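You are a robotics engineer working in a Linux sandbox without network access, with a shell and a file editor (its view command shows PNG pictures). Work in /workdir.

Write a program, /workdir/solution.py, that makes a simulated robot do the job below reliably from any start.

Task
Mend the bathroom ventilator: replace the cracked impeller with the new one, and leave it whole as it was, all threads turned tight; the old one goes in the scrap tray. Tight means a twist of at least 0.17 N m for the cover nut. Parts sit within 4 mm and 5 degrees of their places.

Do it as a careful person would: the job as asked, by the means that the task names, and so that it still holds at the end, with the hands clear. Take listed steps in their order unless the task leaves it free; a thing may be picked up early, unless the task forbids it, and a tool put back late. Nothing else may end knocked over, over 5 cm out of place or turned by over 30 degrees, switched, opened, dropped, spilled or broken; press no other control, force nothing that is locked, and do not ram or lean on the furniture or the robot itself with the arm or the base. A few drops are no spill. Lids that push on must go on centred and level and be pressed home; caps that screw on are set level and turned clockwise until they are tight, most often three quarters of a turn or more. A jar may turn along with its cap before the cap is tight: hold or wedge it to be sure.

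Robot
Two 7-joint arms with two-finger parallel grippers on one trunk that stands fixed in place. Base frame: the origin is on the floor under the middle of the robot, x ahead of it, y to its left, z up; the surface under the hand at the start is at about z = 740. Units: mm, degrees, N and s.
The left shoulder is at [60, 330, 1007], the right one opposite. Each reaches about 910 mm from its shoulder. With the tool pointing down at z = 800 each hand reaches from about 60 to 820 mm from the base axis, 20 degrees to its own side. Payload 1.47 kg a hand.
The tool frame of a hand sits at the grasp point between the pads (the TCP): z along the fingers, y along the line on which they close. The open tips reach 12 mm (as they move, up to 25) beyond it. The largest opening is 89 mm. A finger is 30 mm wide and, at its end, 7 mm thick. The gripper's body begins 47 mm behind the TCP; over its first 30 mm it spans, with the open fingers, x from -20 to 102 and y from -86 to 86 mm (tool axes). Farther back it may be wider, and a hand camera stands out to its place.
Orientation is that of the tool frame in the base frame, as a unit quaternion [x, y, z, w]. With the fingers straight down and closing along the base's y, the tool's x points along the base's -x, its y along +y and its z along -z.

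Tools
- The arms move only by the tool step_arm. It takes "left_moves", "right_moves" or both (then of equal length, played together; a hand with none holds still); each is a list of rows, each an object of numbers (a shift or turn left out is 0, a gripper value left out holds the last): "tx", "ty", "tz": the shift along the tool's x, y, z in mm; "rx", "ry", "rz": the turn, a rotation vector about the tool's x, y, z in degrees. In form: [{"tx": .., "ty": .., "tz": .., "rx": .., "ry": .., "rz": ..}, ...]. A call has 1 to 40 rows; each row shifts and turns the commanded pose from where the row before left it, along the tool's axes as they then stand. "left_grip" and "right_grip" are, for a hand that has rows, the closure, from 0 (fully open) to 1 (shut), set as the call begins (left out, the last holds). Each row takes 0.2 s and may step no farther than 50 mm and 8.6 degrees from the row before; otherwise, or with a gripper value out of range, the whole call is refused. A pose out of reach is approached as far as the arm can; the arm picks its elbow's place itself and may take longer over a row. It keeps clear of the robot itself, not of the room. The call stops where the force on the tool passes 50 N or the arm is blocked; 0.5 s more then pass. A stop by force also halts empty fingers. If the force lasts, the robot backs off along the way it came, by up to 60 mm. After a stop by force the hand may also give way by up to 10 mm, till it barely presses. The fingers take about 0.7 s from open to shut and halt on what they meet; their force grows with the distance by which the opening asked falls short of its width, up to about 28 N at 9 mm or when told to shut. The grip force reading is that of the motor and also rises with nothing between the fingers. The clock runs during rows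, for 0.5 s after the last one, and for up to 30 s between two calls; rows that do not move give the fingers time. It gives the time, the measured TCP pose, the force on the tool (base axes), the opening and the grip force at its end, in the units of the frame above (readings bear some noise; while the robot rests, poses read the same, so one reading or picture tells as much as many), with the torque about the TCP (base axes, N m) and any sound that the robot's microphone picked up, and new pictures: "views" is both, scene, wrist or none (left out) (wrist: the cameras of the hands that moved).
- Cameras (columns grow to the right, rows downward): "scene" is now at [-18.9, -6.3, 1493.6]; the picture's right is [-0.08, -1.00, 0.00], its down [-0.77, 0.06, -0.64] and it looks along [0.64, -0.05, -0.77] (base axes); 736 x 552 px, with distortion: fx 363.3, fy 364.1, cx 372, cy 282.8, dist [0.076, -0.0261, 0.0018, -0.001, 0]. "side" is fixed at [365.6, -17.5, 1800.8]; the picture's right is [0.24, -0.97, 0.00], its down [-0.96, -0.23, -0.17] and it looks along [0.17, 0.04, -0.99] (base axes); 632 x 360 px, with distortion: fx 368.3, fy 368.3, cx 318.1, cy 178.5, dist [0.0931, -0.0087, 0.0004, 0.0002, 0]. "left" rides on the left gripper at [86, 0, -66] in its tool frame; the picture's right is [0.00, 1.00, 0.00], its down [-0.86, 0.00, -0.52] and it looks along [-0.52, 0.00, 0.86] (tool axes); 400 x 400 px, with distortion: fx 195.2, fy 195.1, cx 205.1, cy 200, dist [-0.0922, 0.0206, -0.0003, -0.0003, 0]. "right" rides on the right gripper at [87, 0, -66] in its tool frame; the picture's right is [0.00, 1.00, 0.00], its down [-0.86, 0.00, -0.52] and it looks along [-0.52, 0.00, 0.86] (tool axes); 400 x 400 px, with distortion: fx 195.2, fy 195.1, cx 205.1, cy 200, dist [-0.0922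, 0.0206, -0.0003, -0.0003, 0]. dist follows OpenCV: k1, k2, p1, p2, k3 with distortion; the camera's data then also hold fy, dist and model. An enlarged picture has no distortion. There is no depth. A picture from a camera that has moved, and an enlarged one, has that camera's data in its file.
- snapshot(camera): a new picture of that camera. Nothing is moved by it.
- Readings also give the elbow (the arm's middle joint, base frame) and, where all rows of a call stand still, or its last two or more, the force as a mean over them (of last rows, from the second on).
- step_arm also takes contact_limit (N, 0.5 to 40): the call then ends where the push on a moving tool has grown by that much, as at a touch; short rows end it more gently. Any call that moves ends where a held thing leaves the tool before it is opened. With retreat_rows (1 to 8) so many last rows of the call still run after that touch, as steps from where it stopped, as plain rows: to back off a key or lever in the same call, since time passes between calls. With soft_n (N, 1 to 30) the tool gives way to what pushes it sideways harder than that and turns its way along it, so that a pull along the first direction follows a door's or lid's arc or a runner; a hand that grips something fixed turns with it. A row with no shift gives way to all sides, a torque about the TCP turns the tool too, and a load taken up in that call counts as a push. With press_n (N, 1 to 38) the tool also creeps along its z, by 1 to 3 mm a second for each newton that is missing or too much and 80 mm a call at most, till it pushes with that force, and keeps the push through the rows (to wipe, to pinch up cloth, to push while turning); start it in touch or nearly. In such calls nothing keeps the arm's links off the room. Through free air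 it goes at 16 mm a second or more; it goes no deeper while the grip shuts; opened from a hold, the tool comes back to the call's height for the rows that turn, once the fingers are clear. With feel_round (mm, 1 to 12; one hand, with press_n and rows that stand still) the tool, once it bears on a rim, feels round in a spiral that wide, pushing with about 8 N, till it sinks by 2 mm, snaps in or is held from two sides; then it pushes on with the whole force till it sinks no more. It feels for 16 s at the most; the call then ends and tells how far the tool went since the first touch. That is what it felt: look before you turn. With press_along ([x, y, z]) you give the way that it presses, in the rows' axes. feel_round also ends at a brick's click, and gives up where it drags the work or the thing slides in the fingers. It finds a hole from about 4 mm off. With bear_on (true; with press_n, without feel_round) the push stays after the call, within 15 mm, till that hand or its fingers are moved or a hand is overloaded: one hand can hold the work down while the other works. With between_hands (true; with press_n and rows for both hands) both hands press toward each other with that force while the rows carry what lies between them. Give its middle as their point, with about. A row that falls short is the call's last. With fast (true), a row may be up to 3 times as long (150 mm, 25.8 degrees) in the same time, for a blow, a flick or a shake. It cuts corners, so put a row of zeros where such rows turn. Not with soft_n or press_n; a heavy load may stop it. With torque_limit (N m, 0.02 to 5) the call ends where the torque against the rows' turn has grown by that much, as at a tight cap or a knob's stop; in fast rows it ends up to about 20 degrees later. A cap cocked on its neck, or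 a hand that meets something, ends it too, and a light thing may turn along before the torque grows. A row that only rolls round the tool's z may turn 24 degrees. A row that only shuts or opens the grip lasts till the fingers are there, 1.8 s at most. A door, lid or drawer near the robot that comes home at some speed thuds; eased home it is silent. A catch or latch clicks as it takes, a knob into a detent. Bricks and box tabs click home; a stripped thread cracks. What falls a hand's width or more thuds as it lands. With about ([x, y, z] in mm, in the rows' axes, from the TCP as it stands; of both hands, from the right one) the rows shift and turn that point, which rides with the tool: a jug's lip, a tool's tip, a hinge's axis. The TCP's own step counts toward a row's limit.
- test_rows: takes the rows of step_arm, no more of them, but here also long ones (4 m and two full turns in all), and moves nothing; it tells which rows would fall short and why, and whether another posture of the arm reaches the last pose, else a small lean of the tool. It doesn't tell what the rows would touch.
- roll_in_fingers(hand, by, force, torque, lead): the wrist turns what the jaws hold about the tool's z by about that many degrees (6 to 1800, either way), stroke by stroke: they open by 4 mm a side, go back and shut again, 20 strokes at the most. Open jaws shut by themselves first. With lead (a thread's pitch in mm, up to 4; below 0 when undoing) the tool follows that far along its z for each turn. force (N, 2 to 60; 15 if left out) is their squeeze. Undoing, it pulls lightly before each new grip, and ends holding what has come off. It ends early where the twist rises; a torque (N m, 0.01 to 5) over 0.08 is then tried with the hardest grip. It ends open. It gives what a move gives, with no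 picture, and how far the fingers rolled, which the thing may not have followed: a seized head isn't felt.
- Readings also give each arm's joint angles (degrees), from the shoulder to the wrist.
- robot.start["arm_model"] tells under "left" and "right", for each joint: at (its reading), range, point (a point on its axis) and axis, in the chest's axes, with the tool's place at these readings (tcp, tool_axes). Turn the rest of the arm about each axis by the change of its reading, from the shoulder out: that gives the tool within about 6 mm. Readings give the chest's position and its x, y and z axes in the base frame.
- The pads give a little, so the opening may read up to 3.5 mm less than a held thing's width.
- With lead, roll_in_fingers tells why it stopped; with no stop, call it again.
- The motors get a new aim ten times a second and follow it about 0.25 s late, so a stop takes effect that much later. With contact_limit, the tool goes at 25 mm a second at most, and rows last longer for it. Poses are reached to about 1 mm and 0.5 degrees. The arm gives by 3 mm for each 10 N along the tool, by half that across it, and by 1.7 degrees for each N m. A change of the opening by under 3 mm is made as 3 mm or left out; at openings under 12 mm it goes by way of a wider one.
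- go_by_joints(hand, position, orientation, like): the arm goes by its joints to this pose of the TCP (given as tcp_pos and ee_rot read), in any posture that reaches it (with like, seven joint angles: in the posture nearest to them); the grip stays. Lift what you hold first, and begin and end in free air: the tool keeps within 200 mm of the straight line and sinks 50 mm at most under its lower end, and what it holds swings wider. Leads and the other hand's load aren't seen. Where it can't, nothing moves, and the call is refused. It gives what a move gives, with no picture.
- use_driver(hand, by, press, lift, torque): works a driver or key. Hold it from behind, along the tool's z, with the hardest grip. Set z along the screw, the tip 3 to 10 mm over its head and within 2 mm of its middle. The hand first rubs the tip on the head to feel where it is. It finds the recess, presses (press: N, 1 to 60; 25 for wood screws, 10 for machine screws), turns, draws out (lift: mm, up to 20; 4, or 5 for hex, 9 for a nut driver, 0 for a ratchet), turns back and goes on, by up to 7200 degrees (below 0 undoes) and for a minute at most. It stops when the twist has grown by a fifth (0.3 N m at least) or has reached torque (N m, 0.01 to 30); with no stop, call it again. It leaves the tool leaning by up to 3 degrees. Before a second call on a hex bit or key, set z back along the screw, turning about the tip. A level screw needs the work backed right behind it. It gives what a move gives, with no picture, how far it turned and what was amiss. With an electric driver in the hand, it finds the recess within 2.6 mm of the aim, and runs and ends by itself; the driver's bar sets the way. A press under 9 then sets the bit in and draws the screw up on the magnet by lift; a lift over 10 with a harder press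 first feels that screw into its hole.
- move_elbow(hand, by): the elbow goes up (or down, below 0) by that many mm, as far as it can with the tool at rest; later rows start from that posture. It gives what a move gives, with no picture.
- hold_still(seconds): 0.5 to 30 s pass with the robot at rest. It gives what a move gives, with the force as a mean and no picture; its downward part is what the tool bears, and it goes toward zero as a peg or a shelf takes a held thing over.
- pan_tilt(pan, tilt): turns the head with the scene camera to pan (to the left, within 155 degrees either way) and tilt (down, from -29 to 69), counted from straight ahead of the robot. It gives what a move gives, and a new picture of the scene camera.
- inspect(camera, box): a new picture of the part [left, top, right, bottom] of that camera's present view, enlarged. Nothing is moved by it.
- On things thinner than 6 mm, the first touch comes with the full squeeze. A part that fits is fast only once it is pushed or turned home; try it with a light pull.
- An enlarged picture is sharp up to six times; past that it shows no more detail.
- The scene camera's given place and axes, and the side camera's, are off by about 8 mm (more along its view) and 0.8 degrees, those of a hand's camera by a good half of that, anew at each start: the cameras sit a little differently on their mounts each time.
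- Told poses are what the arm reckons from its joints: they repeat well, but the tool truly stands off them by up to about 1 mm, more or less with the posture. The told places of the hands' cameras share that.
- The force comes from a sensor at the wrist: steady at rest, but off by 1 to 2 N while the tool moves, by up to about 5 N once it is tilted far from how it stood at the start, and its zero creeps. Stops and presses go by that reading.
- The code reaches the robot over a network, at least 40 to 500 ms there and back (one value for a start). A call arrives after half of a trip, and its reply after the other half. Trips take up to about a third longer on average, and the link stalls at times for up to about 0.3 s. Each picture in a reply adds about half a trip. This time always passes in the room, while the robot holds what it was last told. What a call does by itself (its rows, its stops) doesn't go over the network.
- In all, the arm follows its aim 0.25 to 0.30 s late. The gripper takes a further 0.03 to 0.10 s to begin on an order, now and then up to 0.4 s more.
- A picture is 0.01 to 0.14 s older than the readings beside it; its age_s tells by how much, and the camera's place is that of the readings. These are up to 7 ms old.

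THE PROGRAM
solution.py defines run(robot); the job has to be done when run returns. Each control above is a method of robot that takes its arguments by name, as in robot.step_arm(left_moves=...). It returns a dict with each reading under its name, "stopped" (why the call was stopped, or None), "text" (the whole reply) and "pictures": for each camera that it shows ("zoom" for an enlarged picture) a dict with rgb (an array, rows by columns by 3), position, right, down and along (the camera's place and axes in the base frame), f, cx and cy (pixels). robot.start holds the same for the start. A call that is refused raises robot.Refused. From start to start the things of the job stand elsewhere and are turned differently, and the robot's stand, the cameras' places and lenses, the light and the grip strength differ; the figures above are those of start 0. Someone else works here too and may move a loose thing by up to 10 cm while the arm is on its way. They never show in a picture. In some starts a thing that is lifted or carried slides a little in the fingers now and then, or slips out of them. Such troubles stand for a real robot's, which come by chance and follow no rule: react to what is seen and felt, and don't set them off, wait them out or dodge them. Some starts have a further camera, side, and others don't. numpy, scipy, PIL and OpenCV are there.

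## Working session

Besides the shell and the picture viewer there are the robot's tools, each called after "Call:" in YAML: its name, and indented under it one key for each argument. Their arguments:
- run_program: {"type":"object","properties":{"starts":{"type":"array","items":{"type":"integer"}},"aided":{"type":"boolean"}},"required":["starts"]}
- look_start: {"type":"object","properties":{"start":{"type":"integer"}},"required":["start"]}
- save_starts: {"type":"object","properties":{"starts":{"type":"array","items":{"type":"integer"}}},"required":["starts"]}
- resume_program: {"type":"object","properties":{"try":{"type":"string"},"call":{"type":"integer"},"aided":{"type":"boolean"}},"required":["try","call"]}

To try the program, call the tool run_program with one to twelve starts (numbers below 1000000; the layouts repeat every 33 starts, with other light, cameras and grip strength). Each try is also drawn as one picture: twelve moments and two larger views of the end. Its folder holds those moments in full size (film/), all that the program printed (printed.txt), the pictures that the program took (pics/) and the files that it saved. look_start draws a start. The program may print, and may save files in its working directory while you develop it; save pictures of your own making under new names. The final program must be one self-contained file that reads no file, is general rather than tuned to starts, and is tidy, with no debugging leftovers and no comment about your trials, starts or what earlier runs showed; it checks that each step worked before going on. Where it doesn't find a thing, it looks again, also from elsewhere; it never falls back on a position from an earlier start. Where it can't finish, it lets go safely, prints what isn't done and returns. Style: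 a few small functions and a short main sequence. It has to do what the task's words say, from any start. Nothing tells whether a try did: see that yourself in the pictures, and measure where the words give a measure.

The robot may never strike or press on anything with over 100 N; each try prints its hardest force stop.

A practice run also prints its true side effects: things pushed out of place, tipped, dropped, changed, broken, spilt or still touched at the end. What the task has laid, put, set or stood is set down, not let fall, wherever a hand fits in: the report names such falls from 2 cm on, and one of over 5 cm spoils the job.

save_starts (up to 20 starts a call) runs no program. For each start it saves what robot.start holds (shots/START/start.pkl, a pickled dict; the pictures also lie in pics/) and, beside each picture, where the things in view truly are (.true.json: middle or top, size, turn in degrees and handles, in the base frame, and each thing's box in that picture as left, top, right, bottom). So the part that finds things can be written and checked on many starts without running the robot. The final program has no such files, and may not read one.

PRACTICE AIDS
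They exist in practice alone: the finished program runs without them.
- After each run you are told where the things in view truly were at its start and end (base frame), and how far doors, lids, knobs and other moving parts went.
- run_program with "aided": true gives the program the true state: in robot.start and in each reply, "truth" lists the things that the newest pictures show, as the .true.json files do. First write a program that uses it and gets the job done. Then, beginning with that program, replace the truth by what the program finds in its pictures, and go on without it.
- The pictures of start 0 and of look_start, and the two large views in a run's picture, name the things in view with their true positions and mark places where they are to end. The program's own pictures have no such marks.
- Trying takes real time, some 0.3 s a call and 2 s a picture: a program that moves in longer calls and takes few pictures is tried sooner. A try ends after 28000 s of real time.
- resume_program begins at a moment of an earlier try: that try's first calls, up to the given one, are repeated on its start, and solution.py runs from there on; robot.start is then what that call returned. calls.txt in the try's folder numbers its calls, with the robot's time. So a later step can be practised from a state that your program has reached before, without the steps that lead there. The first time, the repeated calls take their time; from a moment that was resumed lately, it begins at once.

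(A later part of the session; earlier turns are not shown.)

Call:
run_program:
  starts: [26,27,28,29,30,31]

```text
start 26: the program ran to its end; ended at 940 s after 459 calls; force stops 0; side effects: none; picture: runs/031_start26/film.png
truly, at the start (base frame, mm): new impeller middle [549.0, 196.0, 762.0], turned -107.0 degrees; inlet ring middle [695.0, 140.0, 814.0], turned -90.0 degrees; dust filter middle [695.0, 140.0, 829.0], turned -90.0 degrees; louvred cover middle [695.0, 140.0, 836.0], turned -90.0 degrees; cover nut middle [636.0, 199.0, 855.0], turned -90.0 degrees; cover nut middle [754.0, 81.0, 855.0], turned -90.0 degrees; scrap top [605.0, -200.0, 753.0], turned -90.0 degrees; letter flap of flat 8 middle [292.0, -446.0, 1040.0], turned to -0.0 degrees (shut 0.0, open 80.0); letter box door of flat 6 middle [292.0, -446.0, 1132.0], turned to 0.0 degrees (shut 0.0, open 88.0); letter box door of flat 8 middle [292.0, -446.0, 1007.0], turned to 0.0 degrees (shut 0.0, open 88.0); letter flap of flat 6 middle [292.0, -446.0, 1165.0], turned to -0.0 degrees (shut 0.0, open 80.0); letter box lock of flat 5 middle [462.0, -460.0, 1115.0], turned to 0.0 degrees (shut 0.0, open 90.0); letter box lock of flat 7 middle [462.0, -460.0, 990.0], turned to 0.0 degrees (shut 0.0, open 90.0); letter flap of flat 7 middle [562.0, -446.0, 1040.0], turned to -0.0 degrees (shut 0.0, open 80.0); letter box door of flat 5 middle [562.0, -446.0, 1132.0], turned to 0.0 degrees (shut 0.0, open 88.0); letter box door of flat 7 middle [562.0, -446.0, 1007.0], turned to 0.0 degrees (shut 0.0, open 88.0)
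truly, at the end (base frame, mm): new impeller middle [695.0, 139.0, 784.0], turned 113.0 degrees; inlet ring middle [695.0, 140.0, 814.0], turned -89.0 degrees; dust filter middle [697.0, 140.0, 829.0], turned -90.0 degrees; louvred cover middle [696.0, 139.0, 836.0], turned -90.0 degrees; cover nut middle [636.0, 199.0, 855.0], turned 39.0 degrees; cover nut middle [753.0, 80.0, 855.0], turned -33.0 degrees; cracked impeller middle [607.0, -203.0, 766.0], turned -179.0 degrees; scrap top [605.0, -200.0, 753.0], turned -90.0 degrees; letter box door of flat 8 middle [292.0, -446.0, 1007.0], turned to 0.0 degrees (shut 0.0, open 88.0); letter flap of flat 8 middle [292.0, -446.0, 1040.0], turned to -0.0 degrees (shut 0.0, open 80.0); letter box door of flat 6 middle [292.0, -446.0, 1132.0], turned to 0.0 degrees (shut 0.0, open 88.0); letter flap of flat 6 middle [292.0, -446.0, 1165.0], turned to -0.0 degrees (shut 0.0, open 80.0); letter box lock of flat 7 middle [462.0, -460.0, 990.0], turned to 0.0 degrees (shut 0.0, open 90.0); letter box lock of flat 8 middle [192.0, -460.0, 990.0], turned to 0.0 degrees (shut 0.0, open 90.0); letter box lock of flat 5 middle [462.0, -460.0, 1115.0], turned to 0.0 degrees (shut 0.0, open 90.0); letter box lock of flat 6 middle [192.0, -460.0, 1115.0], turned to 0.0 degrees (shut 0.0, open 90.0)
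truly, parts that move: letter flap of flat 8 turns from 0 (shut) to 80 (open) degrees: -0 at the start, -0 to -0 on the way, -0 at the end; letter box door of flat 6 turns from 0 (shut) to 88 (open) degrees: 0 at the start, 0 to 0 on the way, 0 at the end; letter box door of flat 8 turns from 0 (shut) to 88 (open) degrees: 0 at the start, 0 to 0 on the way, 0 at the end; letter flap of flat 6 turns from 0 (shut) to 80 (open) degrees: -0 at the start, -0 to -0 on the way, -0 at the end; letter box lock of flat 5 turns from 0 (shut) to 90 (open) degrees: 0 at the start, 0 to 0 on the way, 0 at the end; letter box lock of flat 7 turns from 0 (shut) to 90 (open) degrees: 0 at the start, 0 to 0 on the way, 0 at the end; letter flap of flat 7 turns from 0 (shut) to 80 (open) degrees: -0 at the start, -0 to -0 on the way, -0 at the end; letter box door of flat 5 turns from 0 (shut) to 88 (open) degrees: 0 at the start, 0 to 0 on the way, 0 at the end
put on new impeller: the new impeller slipped out of the fingers

start 27: the program ran to its end; ended at 893 s after 438 calls; force stops 0; side effects: none; picture: runs/031_start27/film.png
truly, at the start (base frame, mm): new impeller middle [478.0, 24.0, 762.0], turned -33.0 degrees; inlet ring middle [645.0, 90.0, 814.0], turned -90.0 degrees; dust filter middle [645.0, 90.0, 829.0], turned -90.0 degrees; louvred cover middle [645.0, 90.0, 836.0], turned -90.0 degrees; cover nut middle [586.0, 149.0, 855.0], turned -90.0 degrees; cover nut middle [704.0, 31.0, 855.0], turned -90.0 degrees; scrap top [555.0, -250.0, 753.0], turned -90.0 degrees; letter box lock of flat 5 middle [412.0, -510.0, 1115.0], turned to 0.0 degrees (shut 0.0, open 90.0); letter box door of flat 6 middle [242.0, -496.0, 1132.0], turned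 to 0.0 degrees (shut 0.0, open 88.0); letter flap of flat 6 middle [242.0, -496.0, 1165.0], turned to -0.0 degrees (shut 0.0, open 80.0); letter flap of flat 8 middle [242.0, -496.0, 1040.0], turned to -0.0 degrees (shut 0.0, open 80.0); letter box door of flat 5 middle [512.0, -496.0, 1132.0], turned to 0.0 degrees (shut 0.0, open 88.0); letter box door of flat 8 middle [242.0, -496.0, 1007.0], turned to 0.0 degrees (shut 0.0, open 88.0); letter flap of flat 5 middle [512.0, -496.0, 1165.0], turned to -0.0 degrees (shut 0.0, open 80.0); letter box lock of flat 7 middle [412.0, -510.0, 990.0], turned to 0.0 degrees (shut 0.0, open 90.0); letter flap of flat 7 middle [512.0, -496.0, 1040.0], turned to -0.0 degrees (shut 0.0, open 80.0)
truly, at the end (base frame, mm): new impeller middle [645.0, 88.0, 784.0], turned -168.0 degrees; inlet ring middle [645.0, 89.0, 814.0], turned -90.0 degrees; dust filter middle [645.0, 89.0, 829.0], turned -90.0 degrees; louvred cover middle [645.0, 90.0, 836.0], turned -90.0 degrees; cover nut middle [585.0, 147.0, 855.0], turned -32.0 degrees; cover nut middle [703.0, 29.0, 855.0], turned -5.0 degrees; cracked impeller middle [555.0, -252.0, 766.0], turned 175.0 degrees; scrap top [555.0, -250.0, 753.0], turned -90.0 degrees; letter box door of flat 8 middle [242.0, -496.0, 1007.0], turned to 0.0 degrees (shut 0.0, open 88.0); letter flap of flat 8 middle [242.0, -496.0, 1040.0], turned to -0.0 degrees (shut 0.0, open 80.0); letter box lock of flat 7 middle [412.0, -510.0, 990.0], turned to 0.0 degrees (shut 0.0, open 90.0); letter box door of flat 6 middle [242.0, -496.0, 1132.0], turned to 0.0 degrees (shut 0.0, open 88.0); letter box lock of flat 5 middle [412.0, -510.0, 1115.0], turned to 0.0 degrees (shut 0.0, open 90.0); letter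 flap of flat 6 middle [242.0, -496.0, 1165.0], turned to -0.0 degrees (shut 0.0, open 80.0); letter box door of flat 7 middle [512.0, -496.0, 1007.0], turned to 0.0 degrees (shut 0.0, open 88.0); letter flap of flat 7 middle [512.0, -496.0, 1040.0], turned to -0.0 degrees (shut 0.0, open 80.0)
truly, parts that move: letter box lock of flat 5 turns from 0 (shut) to 90 (open) degrees: 0 at the start, 0 to 0 on the way, 0 at the end; letter box door of flat 6 turns from 0 (shut) to 88 (open) degrees: 0 at the start, 0 to 0 on the way, 0 at the end; letter flap of flat 6 turns from 0 (shut) to 80 (open) degrees: -0 at the start, -0 to -0 on the way, -0 at the end; letter flap of flat 8 turns from 0 (shut) to 80 (open) degrees: -0 at the start, -0 to -0 on the way, -0 at the end; letter box door of flat 5 turns from 0 (shut) to 88 (open) degrees: 0 at the start, 0 to 0 on the way, 0 at the end; letter box door of flat 8 turns from 0 (shut) to 88 (open) degrees: 0 at the start, 0 to 0 on the way, 0 at the end; letter flap of flat 5 turns from 0 (shut) to 80 (open) degrees: -0 at the start, -0 to -0 on the way, -0 at the end; letter box lock of flat 7 turns from 0 (shut) to 90 (open) degrees: 0 at the start, 0 to 0 on the way, 0 at the end

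start 28: the program ran to its end; ended at 911 s after 460 calls; force stops 0; side effects: none; picture: runs/031_start28/film.png
truly, at the start (base frame, mm): new impeller middle [524.0, 95.0, 762.0], turned -61.0 degrees; inlet ring middle [695.0, 140.0, 814.0], turned -90.0 degrees; dust filter middle [695.0, 140.0, 829.0], turned -90.0 degrees; louvred cover middle [695.0, 140.0, 836.0], turned -90.0 degrees; cover nut middle [636.0, 199.0, 855.0], turned -90.0 degrees; cover nut middle [754.0, 81.0, 855.0], turned -90.0 degrees; scrap top [605.0, -200.0, 753.0], turned -90.0 degrees; letter box lock of flat 7 middle [462.0, -460.0, 990.0], turned to 0.0 degrees (shut 0.0, open 90.0); scrap tray middle [605.0, -200.0, 762.0], turned -90.0 degrees; letter box door of flat 7 middle [562.0, -446.0, 1007.0], turned to 0.0 degrees (shut 0.0, open 88.0); letter flap of flat 7 middle [562.0, -446.0, 1040.0], turned to -0.0 degrees (shut 0.0, open 80.0); letter box lock of flat 5 middle [462.0, -460.0, 1115.0], turned to 0.0 degrees (shut 0.0, open 90.0); letter box door of flat 8 middle [292.0, -446.0, 1007.0], turned to 0.0 degrees (shut 0.0, open 88.0); letter flap of flat 8 middle [292.0, -446.0, 1040.0], turned to -0.0 degrees (shut 0.0, open 80.0); letter box door of flat 5 middle [562.0, -446.0, 1132.0], turned to 0.0 degrees (shut 0.0, open 88.0); letter box door of flat 6 middle [292.0, -446.0, 1132.0], turned to 0.0 degrees (shut 0.0, open 88.0)
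truly, at the end (base frame, mm): new impeller middle [696.0, 140.0, 784.0], turned 159.0 degrees; inlet ring middle [695.0, 139.0, 814.0], turned -88.0 degrees; dust filter middle [697.0, 139.0, 829.0], turned -91.0 degrees; louvred cover middle [695.0, 140.0, 836.0], turned -90.0 degrees; cover nut middle [637.0, 199.0, 855.0], turned 34.0 degrees; cover nut middle [754.0, 81.0, 855.0], turned -34.0 degrees; cracked impeller middle [607.0, -203.0, 766.0], turned -179.0 degrees; scrap top [605.0, -200.0, 753.0], turned -90.0 degrees; letter box door of flat 8 middle [292.0, -446.0, 1007.0], turned to 0.0 degrees (shut 0.0, open 88.0); letter flap of flat 8 middle [292.0, -446.0, 1040.0], turned to -0.0 degrees (shut 0.0, open 80.0); letter box door of flat 6 middle [292.0, -446.0, 1132.0], turned to 0.0 degrees (shut 0.0, open 88.0); letter flap of flat 6 middle [292.0, -446.0, 1165.0], turned to -0.0 degrees (shut 0.0, open 80.0); letter box lock of flat 7 middle [462.0, -460.0, 990.0], turned to 0.0 degrees (shut 0.0, open 90.0); letter box lock of flat 8 middle [192.0, -460.0, 990.0], turned to 0.0 degrees (shut 0.0, open 90.0); letter box lock of flat 5 middle [462.0, -460.0, 1115.0], turned to 0.0 degrees (shut 0.0, open 90.0); letter box lock of flat 6 middle [192.0, -460.0, 1115.0], turned to 0.0 degrees (shut 0.0, open 90.0)
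truly, parts that move: letter box lock of flat 7 turns from 0 (shut) to 90 (open) degrees: 0 at the start, 0 to 0 on the way, 0 at the end; letter box door of flat 7 turns from 0 (shut) to 88 (open) degrees: 0 at the start, 0 to 0 on the way, 0 at the end; letter flap of flat 7 turns from 0 (shut) to 80 (open) degrees: -0 at the start, -0 to -0 on the way, -0 at the end; letter box lock of flat 5 turns from 0 (shut) to 90 (open) degrees: 0 at the start, 0 to 0 on the way, 0 at the end; letter box door of flat 8 turns from 0 (shut) to 88 (open) degrees: 0 at the start, 0 to 0 on the way, 0 at the end; letter flap of flat 8 turns from 0 (shut) to 80 (open) degrees: -0 at the start, -0 to -0 on the way, -0 at the end; letter box door of flat 5 turns from 0 (shut) to 88 (open) degrees: 0 at the start, 0 to 0 on the way, 0 at the end; letter box door of flat 6 turns from 0 (shut) to 88 (open) degrees: 0 at the start, 0 to 0 on the way, 0 at the end

start 29: the program ran to its end; ended at 818 s after 441 calls; force stops 0; side effects: none; picture: runs/031_start29/film.png
truly, at the start (base frame, mm): new impeller middle [565.0, -19.0, 762.0], turned -90.0 degrees; inlet ring middle [695.0, 140.0, 814.0], turned -90.0 degrees; dust filter middle [695.0, 140.0, 829.0], turned -90.0 degrees; louvred cover middle [695.0, 140.0, 836.0], turned -90.0 degrees; cover nut middle [636.0, 199.0, 855.0], turned -90.0 degrees; cover nut middle [754.0, 81.0, 855.0], turned -90.0 degrees; scrap top [605.0, -200.0, 753.0], turned -90.0 degrees; letter box lock of flat 7 middle [462.0, -460.0, 990.0], turned to 0.0 degrees (shut 0.0, open 90.0); letter box lock of flat 5 middle [462.0, -460.0, 1115.0], turned to 0.0 degrees (shut 0.0, open 90.0); letter box door of flat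 7 middle [562.0, -446.0, 1007.0], turned to 0.0 degrees (shut 0.0, open 88.0); letter flap of flat 7 middle [562.0, -446.0, 1040.0], turned to -0.0 degrees (shut 0.0, open 80.0); letter flap of flat 8 middle [292.0, -446.0, 1040.0], turned to -0.0 degrees (shut 0.0, open 80.0); letter box door of flat 8 middle [292.0, -446.0, 1007.0], turned to 0.0 degrees (shut 0.0, open 88.0); letter box door of flat 5 middle [562.0, -446.0, 1132.0], turned to 0.0 degrees (shut 0.0, open 88.0); letter box door of flat 6 middle [292.0, -446.0, 1132.0], turned to 0.0 degrees (shut 0.0, open 88.0); scrap tray middle [605.0, -200.0, 762.0], turned -90.0 degrees
truly, at the end (base frame, mm): new impeller middle [693.0, 138.0, 784.0], turned 51.0 degrees; inlet ring middle [694.0, 139.0, 814.0], turned -90.0 degrees; dust filter middle [696.0, 139.0, 829.0], turned -90.0 degrees; louvred cover middle [695.0, 138.0, 836.0], turned -90.0 degrees; cover nut middle [635.0, 198.0, 855.0], turned 34.0 degrees; cover nut middle [753.0, 80.0, 855.0], turned -30.0 degrees; cracked impeller middle [609.0, -205.0, 766.0], turned 177.0 degrees; scrap top [605.0, -200.0, 753.0], turned -90.0 degrees; letter box door of flat 8 middle [292.0, -446.0, 1007.0], turned to 0.0 degrees (shut 0.0, open 88.0); letter flap of flat 8 middle [292.0, -446.0, 1040.0], turned to -0.0 degrees (shut 0.0, open 80.0); letter box door of flat 6 middle [292.0, -446.0, 1132.0], turned to 0.0 degrees (shut 0.0, open 88.0); letter flap of flat 6 middle [292.0, -446.0, 1165.0], turned to -0.0 degrees (shut 0.0, open 80.0); letter box lock of flat 7 middle [462.0, -460.0, 990.0], turned to 0.0 degrees (shut 0.0, open 90.0); letter box lock of flat 8 middle [192.0, -460.0, 990.0], turned to 0.0 degrees (shut 0.0, open 90.0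); letter box lock of flat 5 middle [462.0, -460.0, 1115.0], turned to 0.0 degrees (shut 0.0, open 90.0); letter box lock of flat 6 middle [192.0, -460.0, 1115.0], turned to 0.0 degrees (shut 0.0, open 90.0)
truly, parts that move: letter box lock of flat 7 turns from 0 (shut) to 90 (open) degrees: 0 at the start, 0 to 0 on the way, 0 at the end; letter box lock of flat 5 turns from 0 (shut) to 90 (open) degrees: 0 at the start, 0 to 0 on the way, 0 at the end; letter box door of flat 7 turns from 0 (shut) to 88 (open) degrees: 0 at the start, 0 to 0 on the way, 0 at the end; letter flap of flat 7 turns from 0 (shut) to 80 (open) degrees: -0 at the start, -0 to -0 on the way, -0 at the end; letter flap of flat 8 turns from 0 (shut) to 80 (open) degrees: -0 at the start, -0 to -0 on the way, -0 at the end; letter box door of flat 8 turns from 0 (shut) to 88 (open) degrees: 0 at the start, 0 to 0 on the way, 0 at the end; letter box door of flat 5 turns from 0 (shut) to 88 (open) degrees: 0 at the start, 0 to 0 on the way, 0 at the end; letter box door of flat 6 turns from 0 (shut) to 88 (open) degrees: 0 at the start, 0 to 0 on the way, 0 at the end

start 30: the program ran to its end; ended at 1001 s after 443 calls; force stops 0; side effects: none; picture: runs/031_start30/film.png
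truly, at the start (base frame, mm): new impeller middle [544.0, 175.0, 762.0], turned -66.0 degrees; inlet ring middle [695.0, 140.0, 814.0], turned -90.0 degrees; dust filter middle [695.0, 140.0, 829.0], turned -90.0 degrees; louvred cover middle [695.0, 140.0, 836.0], turned -90.0 degrees; cover nut middle [636.0, 199.0, 855.0], turned -90.0 degrees; cover nut middle [754.0, 81.0, 855.0], turned -90.0 degrees; scrap top [605.0, -200.0, 753.0], turned -90.0 degrees; letter flap of flat 8 middle [292.0, -446.0, 1040.0], turned to -0.0 degrees (shut 0.0, open 80.0); letter box door of flat 8 middle [292.0, -446.0, 1007.0], turned to 0.0 degrees (shut 0.0, open 88.0); letter box door of flat 6 middle [292.0, -446.0, 1132.0], turned to 0.0 degrees (shut 0.0, open 88.0); scrap tray middle [605.0, -200.0, 762.0], turned -90.0 degrees; letter flap of flat 6 middle [292.0, -446.0, 1165.0], turned to -0.0 degrees (shut 0.0, open 80.0); letter box lock of flat 7 middle [462.0, -460.0, 990.0], turned to 0.0 degrees (shut 0.0, open 90.0); letter flap of flat 7 middle [562.0, -446.0, 1040.0], turned to -0.0 degrees (shut 0.0, open 80.0); letter box door of flat 7 middle [562.0, -446.0, 1007.0], turned to 0.0 degrees (shut 0.0, open 88.0); letter box lock of flat 6 middle [192.0, -460.0, 1115.0], turned to 0.0 degrees (shut 0.0, open 90.0)
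truly, at the end (base frame, mm): new impeller middle [695.0, 140.0, 784.0], turned 156.0 degrees; inlet ring middle [694.0, 140.0, 814.0], turned -89.0 degrees; dust filter middle [696.0, 140.0, 829.0], turned -90.0 degrees; louvred cover middle [695.0, 139.0, 836.0], turned -90.0 degrees; cover nut middle [635.0, 199.0, 855.0], turned 28.0 degrees; cover nut middle [753.0, 81.0, 855.0], turned -22.0 degrees; cracked impeller middle [606.0, -202.0, 766.0], turned -179.0 degrees; scrap top [605.0, -200.0, 753.0], turned -90.0 degrees; letter box door of flat 8 middle [292.0, -446.0, 1007.0], turned to 0.0 degrees (shut 0.0, open 88.0); letter flap of flat 8 middle [292.0, -446.0, 1040.0], turned to -0.0 degrees (shut 0.0, open 80.0); letter box door of flat 6 middle [292.0, -446.0, 1132.0], turned to 0.0 degrees (shut 0.0, open 88.0); letter flap of flat 6 middle [292.0, -446.0, 1165.0], turned to -0.0 degrees (shut 0.0, open 80.0); letter box lock of flat 7 middle [462.0, -460.0, 990.0], turned to 0.0 degrees (shut 0.0, open 90.0); letter box lock of flat 8 middle [192.0, -460.0, 990.0], turned to 0.0 degrees (shut 0.0, open 90.0); letter box lock of flat 6 middle [192.0, -460.0, 1115.0], turned to 0.0 degrees (shut 0.0, open 90.0); letter box door of flat 7 middle [562.0, -446.0, 1007.0], turned to 0.0 degrees (shut 0.0, open 88.0)
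truly, parts that move: letter flap of flat 8 turns from 0 (shut) to 80 (open) degrees: -0 at the start, -0 to -0 on the way, -0 at the end; letter box door of flat 8 turns from 0 (shut) to 88 (open) degrees: 0 at the start, 0 to 0 on the way, 0 at the end; letter box door of flat 6 turns from 0 (shut) to 88 (open) degrees: 0 at the start, 0 to 0 on the way, 0 at the end; letter flap of flat 6 turns from 0 (shut) to 80 (open) degrees: -0 at the start, -0 to -0 on the way, -0 at the end; letter box lock of flat 7 turns from 0 (shut) to 90 (open) degrees: 0 at the start, 0 to 0 on the way, 0 at the end; letter flap of flat 7 turns from 0 (shut) to 80 (open) degrees: -0 at the start, -0 to -0 on the way, -0 at the end; letter box door of flat 7 turns from 0 (shut) to 88 (open) degrees: 0 at the start, 0 to 0 on the way, 0 at the end; letter box lock of flat 6 turns from 0 (shut) to 90 (open) degrees: 0 at the start, 0 to 0 on the way, 0 at the end

start 31: the program ran to its end; ended at 907 s after 433 calls; force stops 0; side effects: none; picture: runs/031_start31/film.png
truly, at the start (base frame, mm): new impeller middle [522.0, -10.0, 762.0], turned -23.0 degrees; inlet ring middle [695.0, 140.0, 814.0], turned -90.0 degrees; dust filter middle [695.0, 140.0, 829.0], turned -90.0 degrees; louvred cover middle [695.0, 140.0, 836.0], turned -90.0 degrees; cover nut middle [636.0, 199.0, 855.0], turned -90.0 degrees; cover nut middle [754.0, 81.0, 855.0], turned -90.0 degrees; scrap top [605.0, -200.0, 753.0], turned -90.0 degrees; letter box lock of flat 7 middle [462.0, -460.0, 990.0], turned to 0.0 degrees (shut 0.0, open 90.0); scrap tray middle [605.0, -200.0, 762.0], turned -90.0 degrees; letter flap of flat 7 middle [562.0, -446.0, 1040.0], turned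 to -0.0 degrees (shut 0.0, open 80.0); letter box door of flat 7 middle [562.0, -446.0, 1007.0], turned to 0.0 degrees (shut 0.0, open 88.0); letter box lock of flat 5 middle [462.0, -460.0, 1115.0], turned to 0.0 degrees (shut 0.0, open 90.0); letter flap of flat 8 middle [292.0, -446.0, 1040.0], turned to -0.0 degrees (shut 0.0, open 80.0); letter box door of flat 8 middle [292.0, -446.0, 1007.0], turned to 0.0 degrees (shut 0.0, open 88.0); letter box door of flat 5 middle [562.0, -446.0, 1132.0], turned to 0.0 degrees (shut 0.0, open 88.0); letter flap of flat 5 middle [562.0, -446.0, 1165.0], turned to -0.0 degrees (shut 0.0, open 80.0)
truly, at the end (base frame, mm): new impeller middle [696.0, 140.0, 784.0], turned 112.0 degrees; inlet ring middle [695.0, 141.0, 814.0], turned -90.0 degrees; dust filter middle [697.0, 141.0, 829.0], turned -90.0 degrees; louvred cover middle [696.0, 140.0, 836.0], turned -90.0 degrees; cover nut middle [637.0, 200.0, 855.0], turned 31.0 degrees; cover nut middle [754.0, 82.0, 855.0], turned -23.0 degrees; cracked impeller middle [606.0, -202.0, 766.0], turned -179.0 degrees; scrap top [605.0, -200.0, 753.0], turned -90.0 degrees; letter box door of flat 8 middle [292.0, -446.0, 1007.0], turned to 0.0 degrees (shut 0.0, open 88.0); letter flap of flat 8 middle [292.0, -446.0, 1040.0], turned to -0.0 degrees (shut 0.0, open 80.0); letter box door of flat 6 middle [292.0, -446.0, 1132.0], turned to 0.0 degrees (shut 0.0, open 88.0); letter flap of flat 6 middle [292.0, -446.0, 1165.0], turned to -0.0 degrees (shut 0.0, open 80.0); letter box lock of flat 7 middle [462.0, -460.0, 990.0], turned to 0.0 degrees (shut 0.0, open 90.0); letter box lock of flat 8 middle [192.0, -460.0, 990.0], turned to 0.0 degrees (shut 0.0, open 90.0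); letter box lock of flat 5 middle [462.0, -460.0, 1115.0], turned to 0.0 degrees (shut 0.0, open 90.0); letter box lock of flat 6 middle [192.0, -460.0, 1115.0], turned to 0.0 degrees (shut 0.0, open 90.0)
truly, parts that move: letter box lock of flat 7 turns from 0 (shut) to 90 (open) degrees: 0 at the start, 0 to 0 on the way, 0 at the end; letter flap of flat 7 turns from 0 (shut) to 80 (open) degrees: -0 at the start, -0 to -0 on the way, -0 at the end; letter box door of flat 7 turns from 0 (shut) to 88 (open) degrees: 0 at the start, 0 to 0 on the way, 0 at the end; letter box lock of flat 5 turns from 0 (shut) to 90 (open) degrees: 0 at the start, 0 to 0 on the way, 0 at the end; letter flap of flat 8 turns from 0 (shut) to 80 (open) degrees: -0 at the start, -0 to -0 on the way, -0 at the end; letter box door of flat 8 turns from 0 (shut) to 88 (open) degrees: 0 at the start, 0 to 0 on the way, 0 at the end; letter box door of flat 5 turns from 0 (shut) to 88 (open) degrees: 0 at the start, 0 to 0 on the way, 0 at the end; letter flap of flat 5 turns from 0 (shut) to 80 (open) degrees: -0 at the start, -0 to -0 on the way, -0 at the end
```

```bash
cd /workdir; ls runs/031_start26; cat runs/031_start26/printed.txt; tail -45 runs/031_start26/calls.txt | cut -c1-200; cat dev/nuts.py
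```

```text
calls.txt
film
film.png
pics
printed.txt
solution.py
put on new impeller: the new impeller slipped out of the fingers
415 837.2 s step_arm
416 840.2 s step_arm
417 841.7 s step_arm
418 845.1 s step_arm
419 849.0 s step_arm
420 849.9 s step_arm
421 853.3 s step_arm
422 857.1 s step_arm
423 858.6 s step_arm
424 862.0 s step_arm
425 865.8 s step_arm
426 867.3 s step_arm
427 870.7 s step_arm
428 874.6 s step_arm
429 876.1 s step_arm
430 879.5 s step_arm
431 883.8 s step_arm
432 884.7 s step_arm
433 888.1 s step_arm
434 892.1 s step_arm
435 893.6 s step_arm
436 897.1 s step_arm
437 900.7 s step_arm
438 901.7 s step_arm
439 905.3 s step_arm
440 906.4 s step_arm
441 908.0 s step_arm
442 908.2 s inspect
443 914.3 s step_arm
444 914.6 s snapshot
445 916.0 s step_arm
446 916.3 s snapshot
447 918.4 s step_arm
448 918.7 s inspect
449 920.1 s step_arm
450 922.9 s step_arm
451 923.9 s step_arm
452 925.5 s step_arm
453 929.6 s step_arm
454 931.2 s step_arm
455 933.1 s step_arm
456 934.5 s step_arm
457 936.0 s step_arm
458 936.3 s snapshot
459 940.0 s step_arm
import sys,glob,re
for p in sys.argv[1:]:
  for d in sorted(glob.glob(f'/workdir/runs/{p}*')):
    out=[]
    for seg in re.split(r'\nS ',open(d+'/log.txt').read()):
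        if ' tighten [' not in seg.split('\n')[0]: continue
        y=[float(x) for x in re.findall(r'\nD \d+ \w+ cover nut.* yaw (\S+)',seg)]
        L=[l for l in seg.split('\n') if 'l tighten @' in l]
        out.append(('%3d '%((y[0]-y[-1])%360) if y else '')+''.join('T' if 'torque' in l else '.' for l in L))
    print(d[14:],' | '.join('%-16s'%o for o in out))
```

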